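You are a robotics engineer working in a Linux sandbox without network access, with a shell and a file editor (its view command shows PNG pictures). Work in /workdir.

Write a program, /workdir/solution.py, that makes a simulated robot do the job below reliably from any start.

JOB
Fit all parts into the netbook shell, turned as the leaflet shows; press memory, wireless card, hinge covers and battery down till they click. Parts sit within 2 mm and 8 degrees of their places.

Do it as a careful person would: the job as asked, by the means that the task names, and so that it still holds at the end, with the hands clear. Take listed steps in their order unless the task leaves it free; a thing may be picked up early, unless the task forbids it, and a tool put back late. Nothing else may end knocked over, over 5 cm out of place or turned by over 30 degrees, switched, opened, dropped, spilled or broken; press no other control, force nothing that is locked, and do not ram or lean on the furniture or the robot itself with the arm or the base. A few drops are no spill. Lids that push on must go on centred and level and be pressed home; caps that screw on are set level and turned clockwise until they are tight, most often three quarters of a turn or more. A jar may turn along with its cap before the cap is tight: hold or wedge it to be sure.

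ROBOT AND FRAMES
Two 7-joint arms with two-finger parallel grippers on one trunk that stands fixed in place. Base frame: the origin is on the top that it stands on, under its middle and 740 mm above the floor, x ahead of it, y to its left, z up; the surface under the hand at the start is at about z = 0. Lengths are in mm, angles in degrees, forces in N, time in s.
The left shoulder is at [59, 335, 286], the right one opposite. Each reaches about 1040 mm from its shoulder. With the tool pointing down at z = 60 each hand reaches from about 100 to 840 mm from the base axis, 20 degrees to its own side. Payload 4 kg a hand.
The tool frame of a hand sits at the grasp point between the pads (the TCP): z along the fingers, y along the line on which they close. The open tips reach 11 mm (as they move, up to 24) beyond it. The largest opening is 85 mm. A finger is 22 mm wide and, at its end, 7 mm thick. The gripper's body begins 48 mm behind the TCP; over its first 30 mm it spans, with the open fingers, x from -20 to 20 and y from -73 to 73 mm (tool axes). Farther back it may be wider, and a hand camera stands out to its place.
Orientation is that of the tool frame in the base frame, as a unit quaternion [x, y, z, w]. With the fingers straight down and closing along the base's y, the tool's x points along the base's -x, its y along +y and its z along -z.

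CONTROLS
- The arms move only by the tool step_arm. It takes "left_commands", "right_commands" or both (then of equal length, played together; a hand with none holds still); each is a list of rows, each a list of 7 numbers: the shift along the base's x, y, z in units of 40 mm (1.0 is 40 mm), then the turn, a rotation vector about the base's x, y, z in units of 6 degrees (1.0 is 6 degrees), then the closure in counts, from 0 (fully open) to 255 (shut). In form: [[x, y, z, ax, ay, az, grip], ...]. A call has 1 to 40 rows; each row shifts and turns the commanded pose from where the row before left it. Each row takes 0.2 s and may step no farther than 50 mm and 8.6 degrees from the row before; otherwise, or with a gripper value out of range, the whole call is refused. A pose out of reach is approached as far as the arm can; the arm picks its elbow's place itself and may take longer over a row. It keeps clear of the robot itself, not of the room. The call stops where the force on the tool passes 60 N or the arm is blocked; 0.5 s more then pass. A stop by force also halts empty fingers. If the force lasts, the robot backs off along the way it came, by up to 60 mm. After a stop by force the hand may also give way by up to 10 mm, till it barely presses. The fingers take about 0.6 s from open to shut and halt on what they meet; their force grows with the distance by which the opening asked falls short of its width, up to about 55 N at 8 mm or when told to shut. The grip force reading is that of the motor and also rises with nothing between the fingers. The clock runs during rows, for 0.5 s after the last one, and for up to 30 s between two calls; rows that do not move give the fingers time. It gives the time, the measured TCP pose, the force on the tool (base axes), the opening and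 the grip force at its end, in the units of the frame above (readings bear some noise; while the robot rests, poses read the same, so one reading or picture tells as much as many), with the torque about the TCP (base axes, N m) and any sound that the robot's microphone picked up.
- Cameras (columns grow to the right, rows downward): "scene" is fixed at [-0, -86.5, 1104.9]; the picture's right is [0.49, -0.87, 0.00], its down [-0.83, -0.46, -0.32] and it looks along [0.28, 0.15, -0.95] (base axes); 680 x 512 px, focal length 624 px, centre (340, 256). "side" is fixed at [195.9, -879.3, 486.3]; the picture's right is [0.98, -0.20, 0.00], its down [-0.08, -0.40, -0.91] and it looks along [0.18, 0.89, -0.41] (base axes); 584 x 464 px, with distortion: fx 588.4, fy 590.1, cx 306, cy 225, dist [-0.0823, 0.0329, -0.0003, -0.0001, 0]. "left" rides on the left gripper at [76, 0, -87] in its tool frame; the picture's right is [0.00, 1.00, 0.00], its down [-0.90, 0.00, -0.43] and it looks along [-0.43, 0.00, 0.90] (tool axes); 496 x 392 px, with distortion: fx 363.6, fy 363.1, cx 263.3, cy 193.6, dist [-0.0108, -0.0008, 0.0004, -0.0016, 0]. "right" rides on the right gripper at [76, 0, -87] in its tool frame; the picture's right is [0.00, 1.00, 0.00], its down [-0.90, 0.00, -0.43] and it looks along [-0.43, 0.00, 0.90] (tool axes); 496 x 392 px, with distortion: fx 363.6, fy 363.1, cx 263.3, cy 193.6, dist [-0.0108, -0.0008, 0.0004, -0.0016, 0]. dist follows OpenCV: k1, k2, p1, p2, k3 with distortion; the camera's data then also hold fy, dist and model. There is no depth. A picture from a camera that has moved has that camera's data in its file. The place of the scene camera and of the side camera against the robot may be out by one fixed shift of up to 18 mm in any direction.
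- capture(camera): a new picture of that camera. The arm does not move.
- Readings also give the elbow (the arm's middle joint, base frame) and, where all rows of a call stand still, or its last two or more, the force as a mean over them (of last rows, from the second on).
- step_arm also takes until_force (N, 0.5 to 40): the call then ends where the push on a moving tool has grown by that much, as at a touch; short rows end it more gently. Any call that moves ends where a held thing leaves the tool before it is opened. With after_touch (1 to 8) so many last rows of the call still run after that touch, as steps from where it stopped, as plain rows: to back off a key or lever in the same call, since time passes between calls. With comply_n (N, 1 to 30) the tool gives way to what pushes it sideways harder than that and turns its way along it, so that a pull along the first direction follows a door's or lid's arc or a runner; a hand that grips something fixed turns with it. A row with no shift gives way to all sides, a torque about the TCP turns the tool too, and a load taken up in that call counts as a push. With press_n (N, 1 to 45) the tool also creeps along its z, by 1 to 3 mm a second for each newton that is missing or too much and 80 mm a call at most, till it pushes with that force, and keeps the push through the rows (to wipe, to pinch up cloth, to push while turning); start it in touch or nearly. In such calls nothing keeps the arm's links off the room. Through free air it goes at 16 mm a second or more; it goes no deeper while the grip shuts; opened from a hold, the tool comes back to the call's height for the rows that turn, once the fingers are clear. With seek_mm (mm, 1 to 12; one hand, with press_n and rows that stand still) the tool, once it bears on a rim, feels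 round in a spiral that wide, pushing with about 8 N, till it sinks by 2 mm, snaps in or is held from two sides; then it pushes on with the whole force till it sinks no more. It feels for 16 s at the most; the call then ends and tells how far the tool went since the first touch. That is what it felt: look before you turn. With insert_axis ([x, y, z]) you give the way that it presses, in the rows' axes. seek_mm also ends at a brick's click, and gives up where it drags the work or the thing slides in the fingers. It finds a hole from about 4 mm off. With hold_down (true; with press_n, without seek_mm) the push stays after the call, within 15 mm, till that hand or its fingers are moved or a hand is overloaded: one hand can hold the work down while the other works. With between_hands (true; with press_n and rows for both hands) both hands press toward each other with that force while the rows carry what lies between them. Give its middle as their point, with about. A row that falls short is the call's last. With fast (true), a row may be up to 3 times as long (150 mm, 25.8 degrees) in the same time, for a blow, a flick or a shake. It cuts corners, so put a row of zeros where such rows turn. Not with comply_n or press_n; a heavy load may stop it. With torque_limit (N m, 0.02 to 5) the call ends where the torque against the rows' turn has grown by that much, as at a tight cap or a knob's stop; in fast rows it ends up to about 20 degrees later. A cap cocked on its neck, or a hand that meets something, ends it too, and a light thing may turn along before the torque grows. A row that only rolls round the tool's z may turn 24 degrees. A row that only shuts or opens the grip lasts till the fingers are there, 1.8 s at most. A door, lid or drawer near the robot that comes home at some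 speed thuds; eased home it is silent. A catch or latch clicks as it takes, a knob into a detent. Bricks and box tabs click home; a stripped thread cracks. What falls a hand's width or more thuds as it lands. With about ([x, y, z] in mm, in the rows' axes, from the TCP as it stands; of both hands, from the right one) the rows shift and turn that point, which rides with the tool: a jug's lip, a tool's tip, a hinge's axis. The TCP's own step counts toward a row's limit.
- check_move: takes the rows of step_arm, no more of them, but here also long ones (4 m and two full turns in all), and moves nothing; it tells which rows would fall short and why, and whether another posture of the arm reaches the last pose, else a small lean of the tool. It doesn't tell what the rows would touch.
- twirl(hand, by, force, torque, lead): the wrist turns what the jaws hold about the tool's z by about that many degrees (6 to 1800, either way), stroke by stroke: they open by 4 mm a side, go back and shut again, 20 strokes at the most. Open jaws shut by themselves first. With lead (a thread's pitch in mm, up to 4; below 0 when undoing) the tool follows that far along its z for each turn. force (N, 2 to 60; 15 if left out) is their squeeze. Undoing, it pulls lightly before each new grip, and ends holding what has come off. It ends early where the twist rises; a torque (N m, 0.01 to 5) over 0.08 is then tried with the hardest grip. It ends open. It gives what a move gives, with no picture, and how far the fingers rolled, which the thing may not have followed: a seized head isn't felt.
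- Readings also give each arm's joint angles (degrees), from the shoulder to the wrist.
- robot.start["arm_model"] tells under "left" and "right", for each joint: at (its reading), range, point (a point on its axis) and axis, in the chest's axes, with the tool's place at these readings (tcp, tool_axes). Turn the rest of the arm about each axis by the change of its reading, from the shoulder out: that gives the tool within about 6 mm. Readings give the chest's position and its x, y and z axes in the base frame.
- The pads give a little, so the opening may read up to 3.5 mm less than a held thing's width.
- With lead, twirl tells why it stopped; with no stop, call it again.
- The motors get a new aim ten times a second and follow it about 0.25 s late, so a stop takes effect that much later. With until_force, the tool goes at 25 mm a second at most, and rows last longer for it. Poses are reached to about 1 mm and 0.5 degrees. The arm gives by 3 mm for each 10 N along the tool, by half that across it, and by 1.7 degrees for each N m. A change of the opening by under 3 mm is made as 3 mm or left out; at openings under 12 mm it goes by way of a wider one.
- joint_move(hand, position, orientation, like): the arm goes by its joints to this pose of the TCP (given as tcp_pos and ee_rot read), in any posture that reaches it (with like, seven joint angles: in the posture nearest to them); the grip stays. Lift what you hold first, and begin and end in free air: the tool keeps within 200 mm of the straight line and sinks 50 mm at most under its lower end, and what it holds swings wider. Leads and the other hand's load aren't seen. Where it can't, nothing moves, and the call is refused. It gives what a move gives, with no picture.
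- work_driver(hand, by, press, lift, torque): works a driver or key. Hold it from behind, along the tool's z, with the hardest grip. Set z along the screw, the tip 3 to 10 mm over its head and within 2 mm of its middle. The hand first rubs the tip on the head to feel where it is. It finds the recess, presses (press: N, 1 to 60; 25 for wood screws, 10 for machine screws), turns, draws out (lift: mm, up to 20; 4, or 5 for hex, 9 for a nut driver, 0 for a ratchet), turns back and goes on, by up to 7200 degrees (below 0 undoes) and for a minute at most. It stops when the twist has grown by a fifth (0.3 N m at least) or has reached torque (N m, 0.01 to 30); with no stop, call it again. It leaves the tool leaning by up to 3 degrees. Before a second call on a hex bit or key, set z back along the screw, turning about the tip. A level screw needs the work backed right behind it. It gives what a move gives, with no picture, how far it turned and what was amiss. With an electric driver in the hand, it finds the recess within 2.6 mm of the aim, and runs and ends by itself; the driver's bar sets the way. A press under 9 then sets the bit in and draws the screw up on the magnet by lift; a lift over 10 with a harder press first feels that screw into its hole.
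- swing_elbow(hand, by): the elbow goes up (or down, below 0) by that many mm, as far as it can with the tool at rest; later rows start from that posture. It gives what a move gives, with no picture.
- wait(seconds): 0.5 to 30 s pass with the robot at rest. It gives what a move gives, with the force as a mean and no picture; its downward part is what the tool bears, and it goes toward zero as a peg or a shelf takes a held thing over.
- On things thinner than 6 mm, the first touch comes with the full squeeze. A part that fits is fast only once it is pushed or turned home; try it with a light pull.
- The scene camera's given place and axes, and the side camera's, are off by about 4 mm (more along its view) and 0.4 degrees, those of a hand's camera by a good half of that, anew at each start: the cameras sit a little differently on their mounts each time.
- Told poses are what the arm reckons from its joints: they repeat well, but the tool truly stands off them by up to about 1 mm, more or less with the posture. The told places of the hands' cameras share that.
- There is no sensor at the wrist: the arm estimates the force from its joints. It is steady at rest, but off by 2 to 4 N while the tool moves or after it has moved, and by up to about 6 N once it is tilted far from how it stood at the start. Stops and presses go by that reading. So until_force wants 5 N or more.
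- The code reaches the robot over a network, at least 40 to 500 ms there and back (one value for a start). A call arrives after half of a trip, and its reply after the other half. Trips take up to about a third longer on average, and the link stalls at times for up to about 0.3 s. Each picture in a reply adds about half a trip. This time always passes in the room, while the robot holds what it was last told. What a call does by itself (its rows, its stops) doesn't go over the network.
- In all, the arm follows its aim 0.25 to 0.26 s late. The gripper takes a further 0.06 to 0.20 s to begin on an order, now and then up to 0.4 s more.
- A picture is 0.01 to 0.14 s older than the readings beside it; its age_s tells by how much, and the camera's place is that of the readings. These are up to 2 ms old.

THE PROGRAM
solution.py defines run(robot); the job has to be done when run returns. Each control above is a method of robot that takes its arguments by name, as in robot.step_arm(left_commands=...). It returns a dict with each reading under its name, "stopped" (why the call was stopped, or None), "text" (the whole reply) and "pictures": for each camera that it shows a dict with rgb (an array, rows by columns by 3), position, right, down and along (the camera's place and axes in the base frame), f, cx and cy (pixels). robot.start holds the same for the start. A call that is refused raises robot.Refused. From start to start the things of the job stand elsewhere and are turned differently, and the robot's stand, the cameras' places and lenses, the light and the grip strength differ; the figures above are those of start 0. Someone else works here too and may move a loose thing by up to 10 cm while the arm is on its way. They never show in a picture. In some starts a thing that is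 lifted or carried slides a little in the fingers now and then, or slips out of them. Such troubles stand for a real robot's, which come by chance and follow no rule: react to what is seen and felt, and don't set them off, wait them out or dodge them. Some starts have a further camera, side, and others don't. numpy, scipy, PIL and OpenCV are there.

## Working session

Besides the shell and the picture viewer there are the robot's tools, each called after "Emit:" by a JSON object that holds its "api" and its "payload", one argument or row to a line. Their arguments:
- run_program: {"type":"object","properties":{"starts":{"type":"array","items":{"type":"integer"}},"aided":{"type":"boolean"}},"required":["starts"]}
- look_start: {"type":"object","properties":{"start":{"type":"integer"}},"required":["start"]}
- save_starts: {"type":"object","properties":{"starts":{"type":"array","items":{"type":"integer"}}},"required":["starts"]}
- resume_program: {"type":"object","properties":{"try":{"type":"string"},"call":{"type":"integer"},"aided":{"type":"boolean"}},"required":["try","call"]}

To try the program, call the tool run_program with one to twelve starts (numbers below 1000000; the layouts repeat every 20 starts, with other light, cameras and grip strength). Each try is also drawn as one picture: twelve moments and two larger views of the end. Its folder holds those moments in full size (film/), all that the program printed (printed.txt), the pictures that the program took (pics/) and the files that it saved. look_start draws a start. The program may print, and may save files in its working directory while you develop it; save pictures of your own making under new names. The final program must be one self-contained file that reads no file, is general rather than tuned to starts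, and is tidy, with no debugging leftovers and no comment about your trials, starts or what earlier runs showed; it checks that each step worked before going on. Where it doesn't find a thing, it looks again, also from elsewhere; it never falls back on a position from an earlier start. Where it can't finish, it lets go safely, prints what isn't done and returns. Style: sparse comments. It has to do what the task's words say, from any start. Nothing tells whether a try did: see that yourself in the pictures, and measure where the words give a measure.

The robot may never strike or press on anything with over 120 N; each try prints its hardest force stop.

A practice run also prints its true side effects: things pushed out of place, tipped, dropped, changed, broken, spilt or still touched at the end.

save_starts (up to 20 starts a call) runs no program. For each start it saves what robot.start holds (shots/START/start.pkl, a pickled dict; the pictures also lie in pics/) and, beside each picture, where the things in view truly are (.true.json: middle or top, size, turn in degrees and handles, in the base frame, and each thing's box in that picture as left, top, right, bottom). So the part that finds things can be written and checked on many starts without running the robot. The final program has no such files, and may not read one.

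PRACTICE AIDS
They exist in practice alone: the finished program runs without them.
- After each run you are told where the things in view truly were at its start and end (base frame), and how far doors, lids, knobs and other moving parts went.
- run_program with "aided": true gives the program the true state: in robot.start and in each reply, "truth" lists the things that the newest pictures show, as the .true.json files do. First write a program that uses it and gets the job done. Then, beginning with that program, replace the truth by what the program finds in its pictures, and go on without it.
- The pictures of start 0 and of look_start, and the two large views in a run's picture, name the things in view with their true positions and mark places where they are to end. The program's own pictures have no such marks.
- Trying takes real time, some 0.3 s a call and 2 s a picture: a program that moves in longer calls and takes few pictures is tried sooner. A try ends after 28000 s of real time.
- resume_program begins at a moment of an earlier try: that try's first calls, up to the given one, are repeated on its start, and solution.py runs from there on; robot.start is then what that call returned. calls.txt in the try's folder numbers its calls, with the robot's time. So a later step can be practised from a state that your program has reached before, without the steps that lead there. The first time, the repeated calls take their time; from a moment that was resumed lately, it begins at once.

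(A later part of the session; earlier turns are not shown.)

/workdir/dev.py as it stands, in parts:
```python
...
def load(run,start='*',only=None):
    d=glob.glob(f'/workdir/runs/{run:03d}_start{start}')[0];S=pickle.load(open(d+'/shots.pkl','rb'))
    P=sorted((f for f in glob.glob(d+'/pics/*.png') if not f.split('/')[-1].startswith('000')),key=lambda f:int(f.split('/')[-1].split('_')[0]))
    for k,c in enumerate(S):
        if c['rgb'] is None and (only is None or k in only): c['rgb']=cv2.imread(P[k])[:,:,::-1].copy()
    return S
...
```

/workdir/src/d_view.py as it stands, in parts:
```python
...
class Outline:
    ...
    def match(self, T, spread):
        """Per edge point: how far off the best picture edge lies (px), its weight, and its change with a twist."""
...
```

Emit:
{"api": "run_program", "payload": {
  "starts": [0,1,2,3,4,5,6,7,8,9]
}}

```text
start 0: the program ran to its end; ended at 642 s after 389 calls; force stops 0; side effects: none; picture: runs/013_start0/film.png
truly, at the start (base frame, mm): green main board middle [451.0, 347.0, 16.0], turned -20.0 degrees; coin cell middle [196.0, 315.0, 18.0], turned -90.0 degrees; copper heat sink middle [415.0, 186.0, 14.0], turned 170.0 degrees; flat fan middle [327.0, 321.0, 14.0], turned -101.0 degrees; port board middle [409.0, -254.0, 19.0], turned -136.0 degrees; flash drive middle [436.0, -205.0, 13.0], turned -94.0 degrees; card reader middle [351.0, -198.0, 14.0], turned -110.0 degrees; charging inlet middle [339.0, -298.0, 16.0], turned -108.0 degrees; netbook speaker middle [126.0, 272.0, 8.0], turned -176.0 degrees; drive buffer middle [462.0, -327.0, 15.0], turned 0.0 degrees; lid hinge middle [483.0, 7.0, 14.0], turned 2.0 degrees; netbook speaker middle [44.0, 83.0, 8.0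], turned -50.0 degrees; drive buffer middle [492.0, -363.0, 7.0], turned -107.0 degrees; lid hinge middle [274.0, -279.0, 17.0], turned 80.0 degrees; blue memory module middle [256.0, 290.0, 17.0], turned -90.0 degrees; wireless card middle [259.0, 200.0, 17.0], turned -84.0 degrees
truly, at the end (base frame, mm): green main board middle [451.0, 347.0, 16.0], turned -20.0 degrees; coin cell middle [196.0, 315.0, 18.0], turned -90.0 degrees; copper heat sink middle [415.0, 186.0, 14.0], turned 170.0 degrees; flat fan middle [327.0, 321.0, 14.0], turned -101.0 degrees; port board middle [409.0, -254.0, 19.0], turned -136.0 degrees; flash drive middle [436.0, -205.0, 13.0], turned -94.0 degrees; card reader middle [351.0, -198.0, 14.0], turned -110.0 degrees; charging inlet middle [339.0, -298.0, 16.0], turned -108.0 degrees; netbook speaker middle [126.0, 272.0, 8.0], turned -176.0 degrees; drive buffer middle [462.0, -327.0, 15.0], turned 0.0 degrees; lid hinge middle [483.0, 7.0, 14.0], turned 2.0 degrees; netbook speaker middle [44.0, 83.0, 8.0], turned -50.0 degrees; drive buffer middle [492.0, -363.0, 7.0], turned -107.0 degrees; lid hinge middle [274.0, -279.0, 17.0], turned 80.0 degrees; blue memory module middle [256.0, 290.0, 17.0], turned -90.0 degrees; wireless card middle [259.0, 200.0, 17.0], turned -84.0 degrees
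19

start 1: the program ran to its end; ended at 449 s after 262 calls; force stops 0; side effects: none; picture: runs/013_start1/film.png
truly, at the start (base frame, mm): green main board middle [396.0, 45.0, 20.0], turned -154.0 degrees; coin cell middle [199.0, -134.0, 18.0], turned -45.0 degrees; copper heat sink middle [478.0, -41.0, 14.0], turned -89.0 degrees; flat fan middle [275.0, -21.0, 14.0], turned 134.0 degrees; port board middle [749.0, -491.0, 14.0], turned -60.0 degrees; flash drive middle [736.0, -332.0, 13.0], turned -49.0 degrees; card reader middle [696.0, -366.0, 14.0], turned -18.0 degrees; charging inlet middle [840.0, -361.0, 8.0], turned 176.0 degrees; netbook speaker middle [234.0, -417.0, 8.0], turned -62.0 degrees; drive buffer middle [810.0, -450.0, 15.0], turned -160.0 degrees; lid hinge middle [624.0, -397.0, 17.0], turned 8.0 degrees; netbook speaker middle [328.0, -374.0, 8.0], turned 92.0 degrees; drive buffer middle [690.0, -416.0, 15.0], turned 77.0 degrees; lid hinge middle [639.0, -474.0, 17.0], turned -45.0 degrees; blue memory module middle [259.0, -109.0, 17.0], turned -45.0 degrees; wireless card middle [325.0, -170.0, 17.0], turned -39.0 degrees
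truly, at the end (base frame, mm): green main board middle [396.0, 45.0, 20.0], turned -154.0 degrees; coin cell middle [199.0, -134.0, 18.0], turned -45.0 degrees; copper heat sink middle [478.0, -41.0, 14.0], turned -89.0 degrees; flat fan middle [275.0, -21.0, 14.0], turned 134.0 degrees; port board middle [749.0, -491.0, 14.0], turned -60.0 degrees; flash drive middle [736.0, -332.0, 13.0], turned -49.0 degrees; card reader middle [696.0, -366.0, 14.0], turned -18.0 degrees; charging inlet middle [840.0, -361.0, 8.0], turned 176.0 degrees; netbook speaker middle [234.0, -417.0, 8.0], turned -62.0 degrees; drive buffer middle [810.0, -450.0, 15.0], turned -160.0 degrees; lid hinge middle [624.0, -397.0, 17.0], turned 8.0 degrees; netbook speaker middle [328.0, -374.0, 8.0], turned 92.0 degrees; drive buffer middle [690.0, -416.0, 15.0], turned 77.0 degrees; lid hinge middle [639.0, -474.0, 17.0], turned -45.0 degrees; blue memory module middle [259.0, -109.0, 17.0], turned -45.0 degrees; wireless card middle [325.0, -170.0, 17.0], turned -39.0 degrees
18

start 2: the program ran to its end; ended at 541 s after 276 calls; force stops 0; side effects: none; picture: runs/013_start2/film.png
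truly, at the start (base frame, mm): green main board middle [471.0, 353.0, 16.0], turned 75.0 degrees; coin cell middle [196.0, 315.0, 18.0], turned -90.0 degrees; copper heat sink middle [323.0, 212.0, 14.0], turned -95.0 degrees; flat fan middle [340.0, 290.0, 14.0], turned 6.0 degrees; port board middle [450.0, -296.0, 21.0], turned -135.0 degrees; flash drive middle [449.0, -223.0, 13.0], turned -88.0 degrees; card reader middle [364.0, -168.0, 14.0], turned 46.0 degrees; charging inlet middle [489.0, -364.0, 8.0], turned -46.0 degrees; netbook speaker middle [79.0, 168.0, 8.0], turned -42.0 degrees; drive buffer middle [437.0, -364.0, 7.0], turned 61.0 degrees; lid hinge middle [299.0, -190.0, 17.0], turned -95.0 degrees; netbook speaker middle [189.0, 260.0, 16.0], turned -140.0 degrees; drive buffer middle [409.0, -358.0, 5.0], turned -180.0 degrees; lid hinge middle [266.0, -271.0, 17.0], turned -58.0 degrees; blue memory module middle [256.0, 290.0, 17.0], turned -90.0 degrees; wireless card middle [259.0, 200.0, 17.0], turned -84.0 degrees
truly, at the end (base frame, mm): green main board middle [471.0, 353.0, 16.0], turned 75.0 degrees; coin cell middle [196.0, 315.0, 18.0], turned -90.0 degrees; copper heat sink middle [323.0, 212.0, 14.0], turned -95.0 degrees; flat fan middle [340.0, 290.0, 14.0], turned 6.0 degrees; port board middle [450.0, -296.0, 21.0], turned -135.0 degrees; flash drive middle [449.0, -223.0, 13.0], turned -88.0 degrees; card reader middle [364.0, -168.0, 14.0], turned 46.0 degrees; charging inlet middle [489.0, -364.0, 8.0], turned -46.0 degrees; netbook speaker middle [79.0, 168.0, 8.0], turned -42.0 degrees; drive buffer middle [437.0, -364.0, 7.0], turned 61.0 degrees; lid hinge middle [299.0, -190.0, 17.0], turned -95.0 degrees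; netbook speaker middle [189.0, 260.0, 16.0], turned -140.0 degrees; drive buffer middle [409.0, -358.0, 5.0], turned -180.0 degrees; lid hinge middle [266.0, -271.0, 17.0], turned -58.0 degrees; blue memory module middle [256.0, 290.0, 17.0], turned -90.0 degrees; wireless card middle [259.0, 200.0, 17.0], turned -84.0 degrees
19

start 3: the program ran to its end; ended at 550 s after 465 calls; force stops 0; side effects: none; picture: runs/013_start3/film.png
truly, at the start (base frame, mm): green main board middle [511.0, 309.0, 21.0], turned -72.0 degrees; coin cell middle [246.0, 315.0, 18.0], turned -90.0 degrees; copper heat sink middle [373.0, 212.0, 14.0], turned -95.0 degrees; flat fan middle [371.0, 305.0, 14.0], turned -86.0 degrees; port board middle [489.0, -352.0, 14.0], turned 114.0 degrees; flash drive middle [486.0, -205.0, 13.0], turned -94.0 degrees; card reader middle [426.0, -210.0, 14.0], turned -101.0 degrees; charging inlet middle [469.0, -301.0, 16.0], turned -2.0 degrees; netbook speaker middle [172.0, 162.0, 8.0], turned -86.0 degrees; drive buffer middle [351.0, -286.0, 15.0], turned -88.0 degrees; lid hinge middle [355.0, -223.0, 17.0], turned 78.0 degrees; netbook speaker middle [290.0, 370.0, 10.0], turned 111.0 degrees; drive buffer middle [540.0, -286.0, 7.0], turned 27.0 degrees; lid hinge middle [321.0, -339.0, 17.0], turned -145.0 degrees; blue memory module middle [306.0, 290.0, 17.0], turned -90.0 degrees; wireless card middle [309.0, 200.0, 17.0], turned -84.0 degrees
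truly, at the end (base frame, mm): green main board middle [511.0, 309.0, 21.0], turned -72.0 degrees; coin cell middle [246.0, 315.0, 18.0], turned -90.0 degrees; copper heat sink middle [373.0, 212.0, 14.0], turned -95.0 degrees; flat fan middle [371.0, 305.0, 14.0], turned -86.0 degrees; port board middle [489.0, -352.0, 14.0], turned 114.0 degrees; flash drive middle [486.0, -205.0, 13.0], turned -94.0 degrees; card reader middle [426.0, -210.0, 14.0], turned -101.0 degrees; charging inlet middle [469.0, -301.0, 16.0], turned -2.0 degrees; netbook speaker middle [172.0, 162.0, 8.0], turned -86.0 degrees; drive buffer middle [351.0, -286.0, 15.0], turned -88.0 degrees; lid hinge middle [355.0, -223.0, 17.0], turned 78.0 degrees; netbook speaker middle [290.0, 370.0, 10.0], turned 111.0 degrees; drive buffer middle [540.0, -286.0, 7.0], turned 27.0 degrees; lid hinge middle [321.0, -339.0, 17.0], turned -145.0 degrees; blue memory module middle [306.0, 290.0, 17.0], turned -90.0 degrees; wireless card middle [309.0, 200.0, 17.0], turned -84.0 degrees
18

start 4: the program ran to its end; ended at 529 s after 276 calls; force stops 0; side effects: none; picture: runs/013_start4/film.png
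truly, at the start (base frame, mm): green main board middle [493.0, 277.0, 19.0], turned -124.0 degrees; coin cell middle [246.0, 265.0, 18.0], turned -90.0 degrees; copper heat sink middle [373.0, 162.0, 14.0], turned -95.0 degrees; flat fan middle [376.0, 304.0, 13.0], turned 83.0 degrees; port board middle [515.0, -324.0, 17.0], turned -122.0 degrees; flash drive middle [486.0, -255.0, 13.0], turned -94.0 degrees; card reader middle [530.0, -127.0, 12.0], turned 180.0 degrees; charging inlet middle [357.0, -306.0, 16.0], turned 169.0 degrees; netbook speaker middle [119.0, 155.0, 8.0], turned 40.0 degrees; drive buffer middle [315.0, -283.0, 15.0], turned -159.0 degrees; lid hinge middle [534.0, -188.0, 14.0], turned -10.0 degrees; netbook speaker middle [165.0, 275.0, 8.0], turned -5.0 degrees; drive buffer middle [373.0, -414.0, 7.0], turned -85.0 degrees; lid hinge middle [323.0, -369.0, 17.0], turned 108.0 degrees; blue memory module middle [306.0, 240.0, 17.0], turned -90.0 degrees; wireless card middle [309.0, 150.0, 17.0], turned -84.0 degrees
truly, at the end (base frame, mm): green main board middle [493.0, 277.0, 19.0], turned -124.0 degrees; coin cell middle [246.0, 265.0, 18.0], turned -90.0 degrees; copper heat sink middle [373.0, 162.0, 14.0], turned -95.0 degrees; flat fan middle [376.0, 304.0, 13.0], turned 83.0 degrees; port board middle [515.0, -324.0, 17.0], turned -122.0 degrees; flash drive middle [486.0, -255.0, 13.0], turned -94.0 degrees; card reader middle [530.0, -127.0, 12.0], turned 180.0 degrees; charging inlet middle [357.0, -306.0, 16.0], turned 169.0 degrees; netbook speaker middle [119.0, 155.0, 8.0], turned 40.0 degrees; drive buffer middle [315.0, -283.0, 15.0], turned -159.0 degrees; lid hinge middle [534.0, -188.0, 14.0], turned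 -10.0 degrees; netbook speaker middle [165.0, 275.0, 8.0], turned -5.0 degrees; drive buffer middle [373.0, -414.0, 7.0], turned -85.0 degrees; lid hinge middle [323.0, -369.0, 17.0], turned 108.0 degrees; blue memory module middle [306.0, 240.0, 17.0], turned -90.0 degrees; wireless card middle [309.0, 150.0, 17.0], turned -84.0 degrees
19

start 5: the program ran to its end; ended at 552 s after 470 calls; force stops 0; side effects: none; picture: runs/013_start5/film.png
truly, at the start (base frame, mm): green main board middle [501.0, 295.0, 22.0], turned 176.0 degrees; coin cell middle [246.0, 315.0, 18.0], turned -90.0 degrees; copper heat sink middle [373.0, 212.0, 14.0], turned -95.0 degrees; flat fan middle [371.0, 305.0, 14.0], turned -86.0 degrees; port board middle [487.0, -259.0, 18.0], turned 120.0 degrees; flash drive middle [486.0, -205.0, 13.0], turned -94.0 degrees; card reader middle [407.0, -170.0, 14.0], turned -88.0 degrees; charging inlet middle [373.0, -244.0, 16.0], turned 29.0 degrees; netbook speaker middle [199.0, 218.0, 11.0], turned 117.0 degrees; drive buffer middle [364.0, -303.0, 15.0], turned -48.0 degrees; lid hinge middle [349.0, -190.0, 17.0], turned -95.0 degrees; netbook speaker middle [133.0, 203.0, 8.0], turned 8.0 degrees; drive buffer middle [334.0, -326.0, 15.0], turned 9.0 degrees; lid hinge middle [421.0, -354.0, 16.0], turned 18.0 degrees; blue memory module middle [306.0, 290.0, 17.0], turned -90.0 degrees; wireless card middle [309.0, 200.0, 17.0], turned -84.0 degrees
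truly, at the end (base frame, mm): green main board middle [501.0, 295.0, 22.0], turned 176.0 degrees; coin cell middle [246.0, 315.0, 18.0], turned -90.0 degrees; copper heat sink middle [373.0, 212.0, 14.0], turned -95.0 degrees; flat fan middle [371.0, 305.0, 14.0], turned -86.0 degrees; port board middle [487.0, -259.0, 18.0], turned 120.0 degrees; flash drive middle [486.0, -205.0, 13.0], turned -94.0 degrees; card reader middle [407.0, -170.0, 14.0], turned -88.0 degrees; charging inlet middle [373.0, -244.0, 16.0], turned 29.0 degrees; netbook speaker middle [199.0, 218.0, 11.0], turned 117.0 degrees; drive buffer middle [429.0, -228.0, 13.0], turned -50.0 degrees; lid hinge middle [349.0, -190.0, 17.0], turned -95.0 degrees; netbook speaker middle [133.0, 203.0, 8.0], turned 8.0 degrees; drive buffer middle [334.0, -326.0, 15.0], turned 9.0 degrees; lid hinge middle [421.0, -354.0, 16.0], turned 18.0 degrees; blue memory module middle [306.0, 290.0, 17.0], turned -90.0 degrees; wireless card middle [309.0, 200.0, 17.0], turned -84.0 degrees
19

start 6: the program ran to its end; ended at 498 s after 281 calls; force stops 0; side effects: none; picture: runs/013_start6/film.png
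truly, at the start (base frame, mm): green main board middle [487.0, 252.0, 15.0], turned 174.0 degrees; coin cell middle [246.0, 215.0, 18.0], turned -90.0 degrees; copper heat sink middle [380.0, 85.0, 14.0], turned -178.0 degrees; flat fan middle [371.0, 205.0, 14.0], turned -86.0 degrees; port board middle [334.0, -433.0, 14.0], turned -20.0 degrees; flash drive middle [486.0, -305.0, 13.0], turned -94.0 degrees; card reader middle [428.0, -284.0, 14.0], turned 5.0 degrees; charging inlet middle [446.0, -466.0, 8.0], turned -76.0 degrees; netbook speaker middle [180.0, 94.0, 8.0], turned 55.0 degrees; drive buffer middle [325.0, -358.0, 15.0], turned 179.0 degrees; lid hinge middle [371.0, -311.0, 17.0], turned 82.0 degrees; netbook speaker middle [135.0, 142.0, 8.0], turned -177.0 degrees; drive buffer middle [413.0, -412.0, 15.0], turned 134.0 degrees; lid hinge middle [501.0, -463.0, 14.0], turned 132.0 degrees; blue memory module middle [306.0, 190.0, 17.0], turned -90.0 degrees; wireless card middle [309.0, 100.0, 17.0], turned -84.0 degrees
truly, at the end (base frame, mm): green main board middle [487.0, 252.0, 15.0], turned 174.0 degrees; coin cell middle [246.0, 215.0, 18.0], turned -90.0 degrees; copper heat sink middle [380.0, 85.0, 14.0], turned -178.0 degrees; flat fan middle [371.0, 205.0, 14.0], turned -86.0 degrees; port board middle [334.0, -433.0, 14.0], turned -20.0 degrees; flash drive middle [486.0, -305.0, 13.0], turned -94.0 degrees; card reader middle [428.0, -284.0, 14.0], turned 5.0 degrees; charging inlet middle [446.0, -466.0, 8.0], turned -76.0 degrees; netbook speaker middle [180.0, 94.0, 8.0], turned 55.0 degrees; drive buffer middle [325.0, -358.0, 15.0], turned 179.0 degrees; lid hinge middle [371.0, -311.0, 17.0], turned 82.0 degrees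; netbook speaker middle [135.0, 142.0, 8.0], turned -177.0 degrees; drive buffer middle [413.0, -412.0, 15.0], turned 134.0 degrees; lid hinge middle [501.0, -463.0, 14.0], turned 132.0 degrees; blue memory module middle [306.0, 190.0, 17.0], turned -90.0 degrees; wireless card middle [309.0, 100.0, 17.0], turned -84.0 degrees
19

start 7: the program ran to its end; ended at 393 s after 248 calls; force stops 0; side effects: none; picture: runs/013_start7/film.png
truly, at the start (base frame, mm): green main board middle [419.0, 155.0, 23.0], turned -90.0 degrees; coin cell middle [196.0, 215.0, 18.0], turned -90.0 degrees; copper heat sink middle [323.0, 112.0, 14.0], turned -95.0 degrees; flat fan middle [332.0, 225.0, 14.0], turned -76.0 degrees; port board middle [415.0, -426.0, 18.0], turned 33.0 degrees; flash drive middle [436.0, -305.0, 13.0], turned -94.0 degrees; card reader middle [471.0, -106.0, 14.0], turned -94.0 degrees; charging inlet middle [355.0, -399.0, 16.0], turned 178.0 degrees; netbook speaker middle [161.0, 48.0, 14.0], turned 135.0 degrees; drive buffer middle [366.0, -445.0, 15.0], turned 22.0 degrees; lid hinge middle [312.0, -319.0, 17.0], turned 7.0 degrees; netbook speaker middle [90.0, -63.0, 8.0], turned -108.0 degrees; drive buffer middle [263.0, -301.0, 15.0], turned 40.0 degrees; lid hinge middle [291.0, -413.0, 17.0], turned -149.0 degrees; blue memory module middle [256.0, 190.0, 17.0], turned -90.0 degrees; wireless card middle [259.0, 100.0, 17.0], turned -84.0 degrees
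truly, at the end (base frame, mm): green main board middle [419.0, 155.0, 23.0], turned -90.0 degrees; coin cell middle [196.0, 215.0, 18.0], turned -90.0 degrees; copper heat sink middle [323.0, 112.0, 14.0], turned -95.0 degrees; flat fan middle [332.0, 225.0, 14.0], turned -76.0 degrees; port board middle [415.0, -426.0, 18.0], turned 33.0 degrees; flash drive middle [436.0, -305.0, 13.0], turned -94.0 degrees; card reader middle [471.0, -106.0, 14.0], turned -94.0 degrees; charging inlet middle [355.0, -399.0, 16.0], turned 178.0 degrees; netbook speaker middle [161.0, 48.0, 14.0], turned 135.0 degrees; drive buffer middle [366.0, -445.0, 15.0], turned 22.0 degrees; lid hinge middle [312.0, -319.0, 17.0], turned 7.0 degrees; netbook speaker middle [90.0, -63.0, 8.0], turned -108.0 degrees; drive buffer middle [263.0, -301.0, 15.0], turned 40.0 degrees; lid hinge middle [291.0, -413.0, 17.0], turned -149.0 degrees; blue memory module middle [256.0, 190.0, 17.0], turned -90.0 degrees; wireless card middle [259.0, 100.0, 17.0], turned -84.0 degrees
17

start 8: the program ran to its end; ended at 614 s after 274 calls; force stops 0; side effects: none; picture: runs/013_start8/film.png
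truly, at the start (base frame, mm): green main board middle [444.0, 332.0, 18.0], turned 142.0 degrees; coin cell middle [196.0, 315.0, 18.0], turned -90.0 degrees; copper heat sink middle [326.0, 192.0, 14.0], turned 76.0 degrees; flat fan middle [321.0, 305.0, 14.0], turned -86.0 degrees; port board middle [469.0, -229.0, 14.0], turned -180.0 degrees; flash drive middle [448.0, -173.0, 13.0], turned 89.0 degrees; card reader middle [385.0, -195.0, 14.0], turned 117.0 degrees; charging inlet middle [296.0, -304.0, 16.0], turned -80.0 degrees; netbook speaker middle [44.0, 115.0, 8.0], turned -114.0 degrees; drive buffer middle [475.0, -334.0, 15.0], turned 11.0 degrees; lid hinge middle [333.0, -199.0, 17.0], turned 7.0 degrees; netbook speaker middle [107.0, 124.0, 8.0], turned 87.0 degrees; drive buffer middle [298.0, -336.0, 15.0], turned 57.0 degrees; lid hinge middle [270.0, -164.0, 17.0], turned -176.0 degrees; blue memory module middle [256.0, 290.0, 17.0], turned -90.0 degrees; wireless card middle [259.0, 200.0, 17.0], turned -84.0 degrees
truly, at the end (base frame, mm): green main board middle [444.0, 332.0, 18.0], turned 142.0 degrees; coin cell middle [196.0, 315.0, 18.0], turned -90.0 degrees; copper heat sink middle [326.0, 192.0, 14.0], turned 76.0 degrees; flat fan middle [321.0, 305.0, 14.0], turned -86.0 degrees; port board middle [469.0, -229.0, 14.0], turned -180.0 degrees; flash drive middle [448.0, -173.0, 13.0], turned 89.0 degrees; card reader middle [385.0, -195.0, 14.0], turned 117.0 degrees; charging inlet middle [296.0, -304.0, 16.0], turned -80.0 degrees; netbook speaker middle [44.0, 115.0, 8.0], turned -114.0 degrees; drive buffer middle [475.0, -334.0, 15.0], turned 11.0 degrees; lid hinge middle [333.0, -199.0, 17.0], turned 7.0 degrees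; netbook speaker middle [107.0, 124.0, 8.0], turned 87.0 degrees; drive buffer middle [298.0, -336.0, 15.0], turned 57.0 degrees; lid hinge middle [270.0, -164.0, 17.0], turned -176.0 degrees; blue memory module middle [256.0, 290.0, 17.0], turned -90.0 degrees; wireless card middle [259.0, 200.0, 17.0], turned -84.0 degrees
19

start 9: the program ran to its end; ended at 1024 s after 1373 calls; force stops 0; side effects: pressed on the robot itself with the arm or base; picture: runs/013_start9/film.png
truly, at the start (base frame, mm): green main board middle [478.0, 324.0, 19.0], turned -112.0 degrees; coin cell middle [246.0, 315.0, 18.0], turned -90.0 degrees; copper heat sink middle [373.0, 212.0, 14.0], turned -95.0 degrees; flat fan middle [371.0, 305.0, 14.0], turned -86.0 degrees; port board middle [530.0, -250.0, 13.0], turned 24.0 degrees; flash drive middle [486.0, -205.0, 13.0], turned -94.0 degrees; card reader middle [419.0, -204.0, 14.0], turned 112.0 degrees; charging inlet middle [500.0, -364.0, 8.0], turned 0.0 degrees; netbook speaker middle [201.0, 217.0, 11.0], turned 75.0 degrees; drive buffer middle [541.0, -343.0, 7.0], turned -32.0 degrees; lid hinge middle [349.0, -190.0, 17.0], turned -95.0 degrees; netbook speaker middle [94.0, 184.0, 8.0], turned 157.0 degrees; drive buffer middle [364.0, -331.0, 15.0], turned -37.0 degrees; lid hinge middle [322.0, -265.0, 17.0], turned -85.0 degrees; blue memory module middle [306.0, 290.0, 17.0], turned -90.0 degrees; wireless card middle [309.0, 200.0, 17.0], turned -84.0 degrees
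truly, at the end (base frame, mm): green main board middle [478.0, 324.0, 19.0], turned -112.0 degrees; coin cell middle [246.0, 315.0, 18.0], turned -90.0 degrees; copper heat sink middle [373.0, 212.0, 14.0], turned -95.0 degrees; flat fan middle [371.0, 305.0, 14.0], turned -86.0 degrees; port board middle [530.0, -250.0, 13.0], turned 24.0 degrees; flash drive middle [486.0, -205.0, 13.0], turned -94.0 degrees; card reader middle [419.0, -204.0, 14.0], turned 112.0 degrees; charging inlet middle [500.0, -364.0, 8.0], turned 0.0 degrees; netbook speaker middle [201.0, 217.0, 11.0], turned 75.0 degrees; drive buffer middle [541.0, -343.0, 7.0], turned -32.0 degrees; lid hinge middle [349.0, -190.0, 17.0], turned -95.0 degrees; netbook speaker middle [94.0, 184.0, 8.0], turned 157.0 degrees; drive buffer middle [364.0, -331.0, 15.0], turned -37.0 degrees; lid hinge middle [322.0, -265.0, 17.0], turned -85.0 degrees; blue memory module middle [306.0, 290.0, 17.0], turned -90.0 degrees; wireless card middle [309.0, 200.0, 17.0], turned -84.0 degrees
19
```

```bash
cd /workdir && for s in 0 1 2 3 4 5 6 7 8 9; do echo "$s short $(grep -c 'fall short' runs/013_start$s/log.txt) stops $(grep -c 'stopped\|blocked\|leant' runs/013_start$s/log.txt) $(grep -h '^guess\|^over\|^leaflet' runs/013_start$s/log.txt | cut -c1-18 | tr '\n' ' ')"; done; grep -n 'stopped\|blocked\|leant' runs/013_start9/log.txt | cut -c1-420 | head -5; cat > lg.py <<'E'
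import sys,re,glob
run,s,a,b=map(int,sys.argv[1:5]);w=int(sys.argv[5]) if len(sys.argv)>5 else 200
n=0
for l in open(glob.glob(f'/workdir/runs/{run:03d}_start{s}')[0]+'/log.txt'):
    m=re.match(r'  #(\d+) ',l)
    if m: n=int(m.group(1))
    if a<=n<=b and 'every row is in reach' not in l:
        l=re.sub(r"the force on the tool changed by as much as was asked[^\"\]]*","TOUCH",l.strip());l=re.sub(r' \((left|right) hand\)','',l).replace(', ',',')
        print(l[:w])
E
```

```text
0 short 104 stops 0 guess 0.6342495131 over 0.66805268897 leaflet 1.7730762  leaflet 1.792641 0 
1 short 6 stops 0 guess 0.6427939216 over 0.65764808628 leaflet 1.8910296  leaflet 1.8746083  
2 short 3 stops 0 guess 0.6057785479 over 0.64993069600 leaflet 1.8711414  leaflet 1.8297231  
3 short 198 stops 0 guess 0.5788582454 over 0.70341183171 leaflet 1.8127867  leaflet 1.8171234  
4 short 4 stops 0 guess 0.4923494112 over 0.68606141087 leaflet 1.8006351  leaflet 1.8540691  
5 short 199 stops 0 guess 0.5655262769 over 0.70079541640 leaflet 1.81428 0. leaflet 1.8682095  
6 short 10 stops 0 guess 0.6251319768 over 0.63908091356 leaflet 1.7909925  leaflet 1.7878505  
7 short 0 stops 0 guess 0.6459588857 over 0.68397579068 leaflet 1.7650292  leaflet 1.7656169  
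8 short 0 stops 0 guess 0.6556489578 over 0.66300159125 leaflet 1.7571148  leaflet 1.814651 0 
9 short 1079 stops 19 guess 0.5155929291 over 0.63392560828 leaflet 1.8468609  leaflet 1.8485502  
620:  #524 t556 step l 20 g1 [273.7, 219.8, 104.5] F [11.2, 1.8, -4.8] w 85.3 0.0 q [37, 22, 18, 128, -12, 46, 19]  ['the right forearm leant on something, up to 249 N', 'hardest press of base, trunk or arm so far: 243 N', 'stops so far: 1', 'stopped in row 19 (right hand): the arm was blocked (hand on the other arm); the commanded pose is now the measured one']
622:  #526 t559 step l 4 g1 [284.5, 215.6, 113.0] F [16.8, -2.7, 19.1] w 85.7 0.9 q [34, 22, 17, 126, -13, 48, 20]  ['the right forearm leant on something, up to 201 N', 'hardest press of base, trunk or arm so far: 243 N', 'stops so far: 2', 'stopped in row 2 (right hand): the arm was blocked (hand on the other arm); the commanded pose is now the measured one']
629:  #533 t562 step l 7 g1 [289.5, 208.1, 115.5] F [4.2, -0.2, 0.5] w 85.3 0.1 q [34, 23, 16, 124, -13, 50, 21]  ['the right forearm leant on something, up to 185 N', 'hardest press of base, trunk or arm so far: 243 N', 'stops so far: 3', 'stopped in row 3 (right hand): the arm was blocked (hand on the other arm); the commanded pose is now the measured one']
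631:  #535 t564 step l 10 g1 [291.7, 198.4, 117.9] F [5.5, 1.1, 0.3] w 85.3 0.1 q [37, 22, 14, 123, -10, 50, 21]  ['the right forearm leant on something, up to 147 N', 'hardest press of base, trunk or arm so far: 243 N', 'stops so far: 4', 'stopped in row 3 (right hand): the arm was blocked (hand on the other arm); the commanded pose is now the measured one']
638:  #542 t570 step l 18 g1 [227.4, 698.4, 345.3] F [-0.7, 0.2, 1.6] w 85.3 0.1 q [-23, 17, 58, 86, -14, 84, 16]  ['the right forearm leant on something, up to 38 N', 'hardest press of base, trunk or arm so far: 243 N', 'stops so far: 4']
```

```bash
cd /workdir && grep -v 'check\| pic ' runs/013_start9/log.txt | grep -n '' | awk -F: '$1>0' | grep -B14 -A3 '#524 ' | cut -c1-170; python3 lg.py 13 9 516 523 330; for s in 0 3 5 9; do grep 'fall short' runs/013_start$s/log.txt | sed 's/#[0-9]* //; s/[0-9.]\+/N/g' | sort | uniq -c | sort -rn | head -3 | cut -c1-330; done
```

```text
160:  #369 t461 step r 39 g1 [470.8, -339.0, 54.4] F [-0.9, -0.2, 2.7] w 85.3 0.0 q [26, 39, 4, 137, -66, -34, 4]  
161:study charging inlet 3 [(array([ 501.1, -364.5,    7.5]), 2, np.float64(1.47)), (array([ 501.1, -364.4,    7.4]), 0, np.float64(1.46)), (array([ 501.1, -364.4,    7.4
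162:  #372 t469 step r 25 g1 [375.3, -326.4, 71.2] F [-0.5, -1.1, 0.4] w 85.3 0.1 q [-32, 48, -57, 115, -135, -61, 149]  
163:  #373 t470 swin r 0 g [375.3, -326.5, 71.4] F [-0.7, -1.8, 0.9] w 85.3 0.2 q [-17, 36, -30, 116, -154, -49, 169] {'hand': 'right', 'by': 65.90859223657688} 
164:  #376 t474 step r 10 g1 [366.6, -319.1, 71.7] F [0.2, -1.1, 1.7] w 85.3 0.0 q [-32, 58, -77, 126, -112, -76, 175]  
165:  #377 t475 swin r 0 g [366.8, -318.8, 71.5] F [1.2, -0.3, 0.7] w 85.3 0.0 q [-32, 58, -77, 126, -112, -76, 175] {'hand': 'right', 'by': 143.0054440823389} ['right ha
166:  #385 t486 step r 37 g1 [368.0, -308.9, 68.7] F [2.0, -1.3, -0.2] w 85.3 0.1 q [-8, 39, -40, 123, -128, -54, 9]  
167:study drive buffer 3 [(array([ 364.8, -331.6,   14.1]), 0, np.float64(1.58)), (array([ 364.8, -331.5,   14.2]), 0, np.float64(1.54)), (array([ 364.6, -332.4,   13.5])
168:  #388 t491 step r 18 g1 [309.8, 199.1, 87.7] F [0.3, -1.0, -0.2] w 85.3 0.0 q [41, 61, -54, 71, -132, -71, 25]  
169:  #389 t494 swin r 0 g [310.0, 199.0, 88.0] F [-0.6, -0.8, 0.5] w 85.3 0.0 q [57, 50, -16, 72, -166, -60, 45] {'hand': 'right', 'by': 65.47238000628903} 
170:  #392 t498 step r 15 g1 [310.4, 201.6, 87.7] F [1.2, -0.2, 1.5] w 85.3 0.0 q [44, 58, -45, 71, -140, -67, 129]  
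171:  #393 t500 swin r 0 g [310.5, 201.7, 88.2] F [1.5, -0.5, 0.2] w 85.3 0.1 q [58, 50, -12, 72, -169, -59, 147] {'hand': 'right', 'by': 45.040237379526985} 
172:  #421 t512 step r 12 g1 [267.8, 200.5, 75.3] F [1.8, -0.7, 0.4] w 85.3 0.0 q [98, 51, 17, 89, -144, -45, 66]  
173:study wireless card 3 [(array([309.9, 199.7,  16.7]), 0, np.float64(1.41)), (array([309.9, 199.7,  16.7]), 0, np.float64(1.41)), (array([309.9, 199.7,  16.7]), 0, np.
174:  #524 t556 step l 20 g1 [273.7, 219.8, 104.5] F [11.2, 1.8, -4.8] w 85.3 0.0 q [37, 22, 18, 128, -12, 46, 19]  ['the right forearm leant on something, up to 249 N', 
175:  #526 t559 step l 4 g1 [284.5, 215.6, 113.0] F [16.8, -2.7, 19.1] w 85.7 0.9 q [34, 22, 17, 126, -13, 48, 20]  ['the right forearm leant on something, up to 201 N', 
176:  #533 t562 step l 7 g1 [289.5, 208.1, 115.5] F [4.2, -0.2, 0.5] w 85.3 0.1 q [34, 23, 16, 124, -13, 50, 21]  ['the right forearm leant on something, up to 185 N', 'h
177:  #535 t564 step l 10 g1 [291.7, 198.4, 117.9] F [5.5, 1.1, 0.3] w 85.3 0.1 q [37, 22, 14, 123, -10, 50, 21]  ['the right forearm leant on something, up to 147 N', 'h
#516 check right hand would fall short: row 25 (row 25: joint 5,7 at its end (1 is at the shoulder); short by 9.0 mm and 10.0 degrees; another posture of the arm reaches the last pose)
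#517 check right hand would fall short: row 30 (row 30: joint 5,7 at its end (1 is at the shoulder); short by 4.0 mm and 10.0 degrees; another posture of the arm reaches the last pose)
#518 check right hand would fall short: row 23,24,25,26,27,28,29 (row 23: joint 5,7 at its end (1 is at the shoulder); short by 6.0 mm and 7.0 degrees; another posture of the arm reaches the last pose)
#519 check right hand would fall short: row 24,25,26,27,28,29,30 (row 24: joint 5,7 at its end (1 is at the shoulder); short by 5.0 mm and 7.0 degrees; another posture of the arm reaches the last pose)
#520 check right hand would fall short: row 28,29,30 (row 28: joint 5,7 at its end (1 is at the shoulder); short by 6.0 mm and 9.0 degrees; another posture of the arm reaches the last pose)
#521 check right hand would fall short: row 25 (row 25: joint 5,7 at its end (1 is at the shoulder); short by 11.0 mm and 11.0 degrees; another posture of the arm reaches the last pose)
#522 check right hand would fall short: row 30,31 (row 30: joint 5,7 at its end (1 is at the shoulder); short by 4.0 mm and 10.0 degrees; another posture of the arm reaches the last pose)
     14   check right hand would fall short: row N, N, N, N, N, N (row N: joint N, N at its end (N is at the shoulder); short by N mm and N degrees; another posture of the arm reaches the last pose)
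     14   check right hand would fall short: row N, N, N, N, N (row N: joint N, N at its end (N is at the shoulder); short by N mm and N degrees; another posture of the arm reaches the last pose)
     11   check right hand would fall short: row N, N, N (row N: joint N, N at its end (N is at the shoulder); short by N mm and N degrees; another posture of the arm reaches the last pose)
     72   check left hand would fall short: row N, N, N, N (row N: the arm would meet the robot's body; short by N mm and N degrees; another posture of the arm reaches the last pose)
     36   check left hand would fall short: row N, N, N, N, N, N (row N: the arm would meet the robot's body; short by N mm and N degrees; another posture of the arm reaches the last pose)
     36   check left hand would fall short: row N, N, N, N, N (row N: the arm would meet the robot's body; short by N mm and N degrees; another posture of the arm reaches the last pose)
     36   check left hand would fall short: row N, N, N, N, N, N (row N: the arm would meet the robot's body; short by N mm and N degrees; another posture of the arm reaches the last pose)
     36   check left hand would fall short: row N, N, N, N, N (row N: the arm would meet the robot's body; short by N mm and N degrees; another posture of the arm reaches the last pose)
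     36   check left hand would fall short: row N, N, N, N (row N: the arm would meet the robot's body; short by N mm and N degrees; another posture of the arm reaches the last pose)
     79   check right hand would fall short: row N, N, N, N, N, N, N, N, N, N, N, N, N (row N: the arm would meet the other arm; short by N mm and N degrees; another posture of the arm reaches the last pose)
     59   check right hand would fall short: row N, N, N, N, N, N, N, N, N, N (row N: joint N, N at its end (N is at the shoulder); short by N mm and N degrees; another posture of the arm reaches the last pose)
     49   check right hand would fall short: row N, N, N, N, N, N, N, N, N (row N: joint N, N at its end (N is at the shoulder); short by N mm and N degrees; another posture of the arm reaches the last pose)
```

View /workdir/runs/013_start9/film.png

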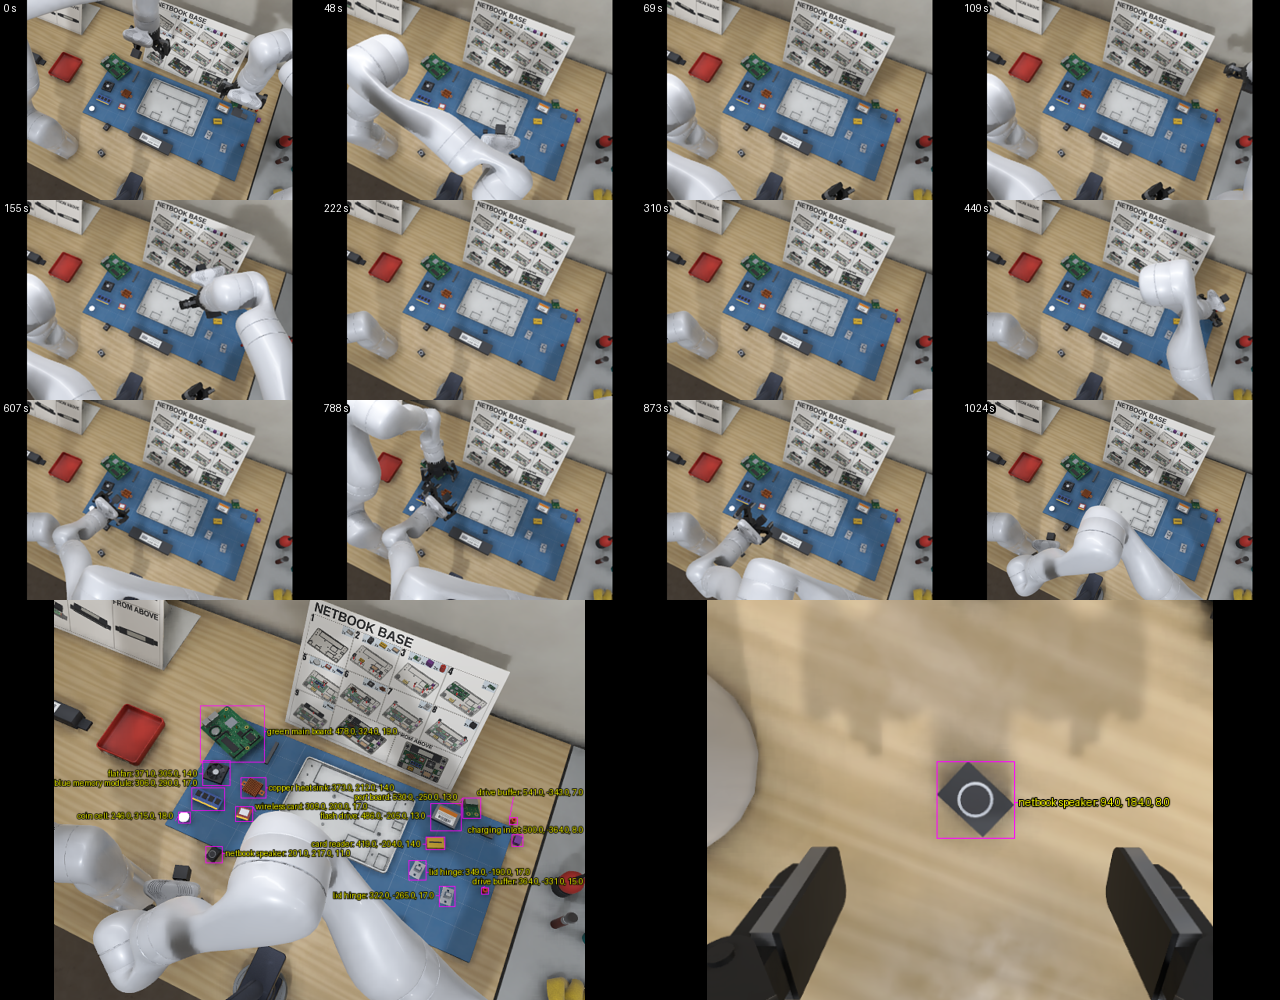

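```bash
cd /workdir && python3 - <<'E'
import re,pickle,numpy as np
for s in range(10):
    L=[l for l in open(f'runs/013_start{s}/log.txt') if re.match(r'  #\d+ t\d+ (step|swin)',l)]
    Q=[(l.split()[0],l.split()[2],l.split()[3],eval(re.search(r'q (\[[^]]*\])',l).group(1)),re.search(r'\[[^]]*\]',l).group(0)) for l in L]
    q=np.array([x[3] for x in Q]);print(s,len(q),'min',q.min(0),'max',q.max(0),'flipped',(q[:,5]<0).sum())
    bad=[k for k in range(len(Q)) if Q[k][3][5]<0 or Q[k][3][1]<0]
    if bad:
        for x in Q[max(0,bad[0]-2):bad[0]+2]: print('    ',*x)
st=pickle.load(open('shots/0/start.pkl','rb'))
for k,v in st['arm_model']['left'].items(): print(k,np.round(v,1).tolist())
print(st['arm_model']['right']['point'][:2],st['arm_model']['right']['at'])
E
for s in 0 3 5; do n=$(grep 'fall short' runs/013_start$s/log.txt | sed -n 8p | sed 's/ *#\([0-9]*\).*/\1/'); python3 lg.py 13 $s $((n-16)) $n 150 | grep -v ' pic \|^study' | awk '!/check/ || c++<2'; done
```

```text
0 117 min [-112  -31  -99   52 -174 -101 -161] max [107  70  74 138  63 101 176] flipped 27
     #18 step l [30, 25, -17, 77, 26, 86, -109] [474.4, 109.0, 319.2]
     #21 step l [8, 15, -9, 90, 22, 78, -101] [474.2, 328.7, 319.9]
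     #24 step l [10, -14, -12, 119, 18, 72, -87] [294.0, 329.7, 319.1]
     #27 step l [71, 30, -43, 76, 35, 96, -134] [103.0, -109.9, 319.4]
1 98 min [ -82  -29  -55   25  -57  -14 -154] max [109  77  66 143  65 101 147] flipped 1
     #23 step r [-21, 17, -27, 90, 19, 58, -32] [568.0, -366.1, 318.0]
     #26 step r [-37, 2, -18, 106, 9, 53, -25] [434.2, -500.6, 317.8]
     #29 step r [-28, -29, -16, 126, -6, 62, -6] [277.9, -345.8, 317.8]
     #32 step r [-36, 33, -19, 65, 24, 69, -44] [590.7, -655.2, 317.9]
2 108 min [ -41  -27  -80   21  -67    8 -159] max [106  74  65 141 110 101 125] flipped 0
     #17 step l [38, 24, -5, 78, 22, 84, -106] [471.7, 108.5, 317.6]
     #20 step l [19, 14, 5, 91, 19, 77, -98] [471.9, 328.4, 317.9]
     #23 step l [24, -14, -2, 120, 20, 74, -92] [291.5, 328.9, 317.5]
     #26 step l [77, 28, -33, 76, 30, 93, -130] [100.4, -110.4, 317.8]
3 107 min [-111  -19  -68   28 -128  -53 -166] max [101  70  67 123  59 102 128] flipped 1
     #19 step l [26, 36, -21, 59, 29, 98, -124] [523.0, 105.9, 316.7]
     #22 step l [2, 27, -17, 74, 25, 90, -120] [523.9, 325.9, 316.9]
     #25 step l [0, -1, -21, 109, 20, 77, -107] [343.1, 325.9, 317.3]
     #28 step l [64, 30, -46, 77, 37, 94, -130] [151.7, -109.7, 315.7]
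4 106 min [ -40  -40  -61    2  -62   13 -155] max [105  81  64 137  71 101 126] flipped 0
     #17 step l [47, 34, 12, 61, 13, 88, -98] [525.1, 59.5, 318.0]
     #20 step l [32, 24, 19, 79, 13, 80, -96] [525.4, 279.8, 318.4]
     #23 step l [42, -4, 10, 112, 22, 74, -98] [345.1, 280.7, 318.0]
     #26 step l [83, 26, -14, 75, 26, 82, -99] [153.6, -158.3, 318.5]
5 105 min [ -70  -18  -54   60  -54   -6 -169] max [102  59  59 135  67 102 122] flipped 1
     #19 step l [29, 30, -15, 68, 27, 88, -105] [522.6, 108.3, 320.7]
     #22 step l [9, 21, -6, 81, 22, 80, -99] [521.5, 327.8, 321.1]
     #25 step l [10, -7, -10, 114, 19, 71, -86] [341.2, 327.2, 321.0]
     #28 step l [67, 29, -40, 76, 34, 94, -127] [151.9, -112.7, 321.0]
6 105 min [ -67  -24  -78   41 -158  -76 -152] max [ 94  66  82 142  49 101 176] flipped 15
     #17 step l [58, 34, 24, 63, 6, 81, -78] [523.2, 11.6, 317.2]
     #20 step l [46, 22, 32, 84, 9, 73, -79] [522.9, 231.0, 316.9]
     #23 step l [62, -6, 20, 114, 24, 71, -89] [342.6, 231.0, 317.0]
     #26 step l [94, 32, 5, 64, 18, 84, -92] [153.0, -208.5, 317.2]
7 94 min [-100  -43  -85   58  -65  -22 -156] max [ 90  63  56 140  65 101 111] flipped 1
     #16 step l [54, 34, 11, 60, 13, 91, -105] [476.4, 7.3, 317.4]
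     #19 step l [40, 20, 18, 84, 14, 82, -105] [474.0, 226.8, 319.2]
     #22 step l [53, -5, 6, 112, 20, 79, -112] [294.0, 226.7, 319.1]
     #25 step l [83, 25, -18, 77, 26, 70, -66] [103.6, -211.8, 319.2]
8 107 min [ -46  -27  -42   52  -55  -22 -156] max [103  63  83 139  59 103 125] flipped 1
     #17 step l [47, 24, 9, 77, 16, 83, -101] [472.0, 107.0, 320.5]
     #20 step l [29, 14, 18, 91, 16, 76, -96] [472.5, 327.1, 320.7]
     #23 step l [37, -14, 7, 119, 23, 76, -96] [292.2, 328.1, 320.6]
     #26 step l [85, 26, -20, 76, 25, 92, -126] [100.2, -111.9, 320.1]
9 120 min [-104  -18  -77   29 -171  -88 -165] max [103  74  61 137  61 101 175] flipped 32
     #18 step l [28, 36, -15, 59, 26, 97, -121] [524.1, 110.1, 320.1]
     #21 step l [7, 26, -9, 74, 22, 89, -116] [523.7, 329.6, 320.5]
     #24 step l [7, -2, -14, 109, 20, 77, -106] [343.5, 329.8, 319.8]
     #27 step l [65, 29, -42, 77, 35, 94, -128] [152.3, -109.3, 320.1]
at [-12.5, 23.4, -34.2, 91.1, 13.6, 69.6, 155.8]
range [[-175.0, 175.0], [-126.0, 126.0], [-175.0, 175.0], [2.0, 145.0], [-175.0, 175.0], [-117.0, 117.0], [-175.0, 175.0]]
point [[60.0, 330.0, -128.3], [58.8, 335.2, 0.0], [138.9, 359.6, 193.2], [218.3, 371.8, 387.7], [394.5, 285.7, 317.0], [485.1, 244.8, 280.3], [485.3, 244.1, 112.9]]
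axis [[0.0, 0.0, -1.0], [-0.2, 1.0, 0.0], [0.4, 0.1, 0.9], [0.3, 0.9, -0.2], [0.9, -0.4, -0.3], [0.4, 0.9, -0.0], [0.0, -0.0, -1.0]]
#143 check right hand would fall short: row 14,15,16,17,18,19,20,21 (row 14: joint 6,7 at its end (1 is at the shoulder); short by 1.0 mm and 18.0 deg
#144 check right hand would fall short: row 13,14,15,16,17,18,19,20,21 (row 13: joint 6,7 at its end (1 is at the shoulder); short by 1.0 mm and 9.0 d
#147 t294 step r 40 g1 [333.6,137.4,125.1] F [1.8,0.7,1.9] w 85.1 0.0 q [26,58,-73,117,-75,-71,70]
#148 t296 step r 7 g1 [222.0,261.2,81.2] F [2.9,-0.2,0.5] w 85.1 0.2 q [52,67,-67,98,-75,-78,65]
#149 t299 swin r 0 g [222.2,261.5,82.2] F [2.9,0.5,0.5] w 85.1 0.1 q [80,46,-13,100,-101,-36,64] {'hand': 'right','by': 130.5295362636198}
#152 t305 step r 17 g1 [257.1,203.2,81.7] F [2.0,-0.4,0.3] w 85.1 0.0 q [53,52,-30,76,-155,-59,52]
#155 t310 step r 15 g1 [259.8,198.9,81.3] F [1.6,1.4,0.2] w 85.1 0.0 q [46,59,-51,74,-134,-70,138]
#156 t312 swin r 0 g [259.8,199.0,81.3] F [3.3,1.7,-0.5] w 85.1 0.1 q [64,49,-11,75,-169,-58,161] {'hand': 'right','by': 60.08103472037604}
#25 t40 step l 7 g1 [343.1,325.9,317.3] F [2.4,-1.3,-0.8] w 85.2 0.0 q [0,-1,-21,109,20,77,-107]
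#28 t44 step l 16 g1 [151.7,-109.7,315.7] F [1.0,-2.6,1.1] w 85.2 0.0 q [64,30,-46,77,37,94,-130]
#29 t45 swin l 0 g [151.7,-109.6,315.7] F [-0.4,-0.4,1.4] w 85.2 0.1 q [75,26,-26,78,28,89,-122] {'hand': 'left','by': 20.47811460963223}
#32 t49 step l 12 g1 [53.7,-247.0,444.1] F [0.4,-1.5,0.3] w 85.2 0.0 q [89,26,-34,64,52,87,-80]
#34 check left hand would fall short: row 2,3,4,5,6,7 (row 2: the arm would meet the robot's body; short by 28.0 mm and 0.0 degrees; another posture o
#35 check left hand would fall short: row 2,3,4,5,6,7 (row 2: the arm would meet the robot's body; short by 28.0 mm and 0.0 degrees; another posture o
#25 t42 step l 7 g1 [341.2,327.2,321.0] F [-0.7,0.1,0.4] w 85.1 0.0 q [10,-7,-10,114,19,71,-86]
#28 t46 step l 17 g1 [151.9,-112.7,321.0] F [-1.2,-1.4,0.9] w 85.1 0.1 q [67,29,-40,76,34,94,-127]
#31 t50 step l 12 g1 [54.8,-249.5,449.3] F [0.2,1.9,-1.3] w 85.1 0.1 q [84,30,-48,61,60,92,-81]
#32 t52 swin l 0 g [54.8,-249.4,449.2] F [-0.6,0.2,-1.7] w 85.1 0.0 q [96,25,-21,62,46,85,-75] {'hand': 'left','by': 20.733052561203266}
#34 check left hand would fall short: row 2,3,4,5,6,7 (row 2: the arm would meet the robot's body; short by 13.0 mm and 0.0 degrees; another posture o
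#35 check left hand would fall short: row 2,3,4,5,6,7 (row 2: the arm would meet the robot's body; short by 13.0 mm and 0.0 degrees; another posture oTraceback (most recent call last):
  File "<stdin>", line 10, in <module>
    return _wrapfunc(a, 'round', decimals=decimals, out=out)
    return _wrapit(obj, method, *args, **kwds)
    result = getattr(arr, method)(*args, **kwds)
numpy._core._exceptions._UFuncOutputCastingError: Cannot cast ufunc 'multiply' output from dtype('float64') to dtype('bool') with casting rule 'same_kind'
```

```bash
cd /workdir && sed -n '5,8p' runs/013_start9/calls.txt | cut -c1-300; python3 - <<'E'
import pickle,numpy as np
np.set_printoptions(precision=3,suppress=True)
for s in (0,7):
    st=pickle.load(open(f'shots/{s}/start.pkl','rb'))
    for h in ('left','right'):
        m=st['arm_model'][h];print(m.keys(),m['at'],np.array(m['point'][1]),np.array(m['tool_axes']).round(2).tolist(),m['tcp'])
E
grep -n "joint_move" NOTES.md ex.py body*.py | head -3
```

```text
5 11.2 s check_move
6 20.0 s step_arm
7 21.6 s step_arm
8 21.9 s capture
dict_keys(['at', 'range', 'point', 'axis', 'slides', 'tcp', 'tool_axes']) [-12.52, 23.36, -34.15, 91.12, 13.61, 69.59, 155.76] [ 58.8 335.2   0. ] [[-1.0, -0.0, -0.0], [-0.0, 1.0, -0.0], [0.0, -0.0, -1.0]] [485.6, 243.7, -29.2]
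dict_keys(['at', 'range', 'point', 'axis', 'slides', 'tcp', 'tool_axes']) [-10.0, 18.04, -44.64, 90.62, 12.89, 76.67, 143.78] [  59.1 -335.3    0. ] [[-1.0, 0.0, 0.0], [0.0, 1.0, 0.0], [-0.0, 0.0, -1.0]] [425.9, -172.6, 20.9]
dict_keys(['at', 'range', 'point', 'axis', 'slides', 'tcp', 'tool_axes']) [37.5, 27.41, -18.65, 81.22, 8.86, 72.82, 123.13] [ 63.3 334.3   0. ] [[-1.0, -0.0, 0.0], [-0.0, 1.0, 0.0], [-0.0, 0.0, -1.0]] [374.5, -37.5, -27.0]
dict_keys(['at', 'range', 'point', 'axis', 'slides', 'tcp', 'tool_axes']) [-23.7, 25.2, 19.36, 85.77, -8.57, 70.38, -135.76] [  57.8 -334.9    0. ] [[-1.0, -0.0, -0.0], [-0.0, 1.0, -0.0], [0.0, -0.0, -1.0]] [440.5, -610.3, -35.5]
```

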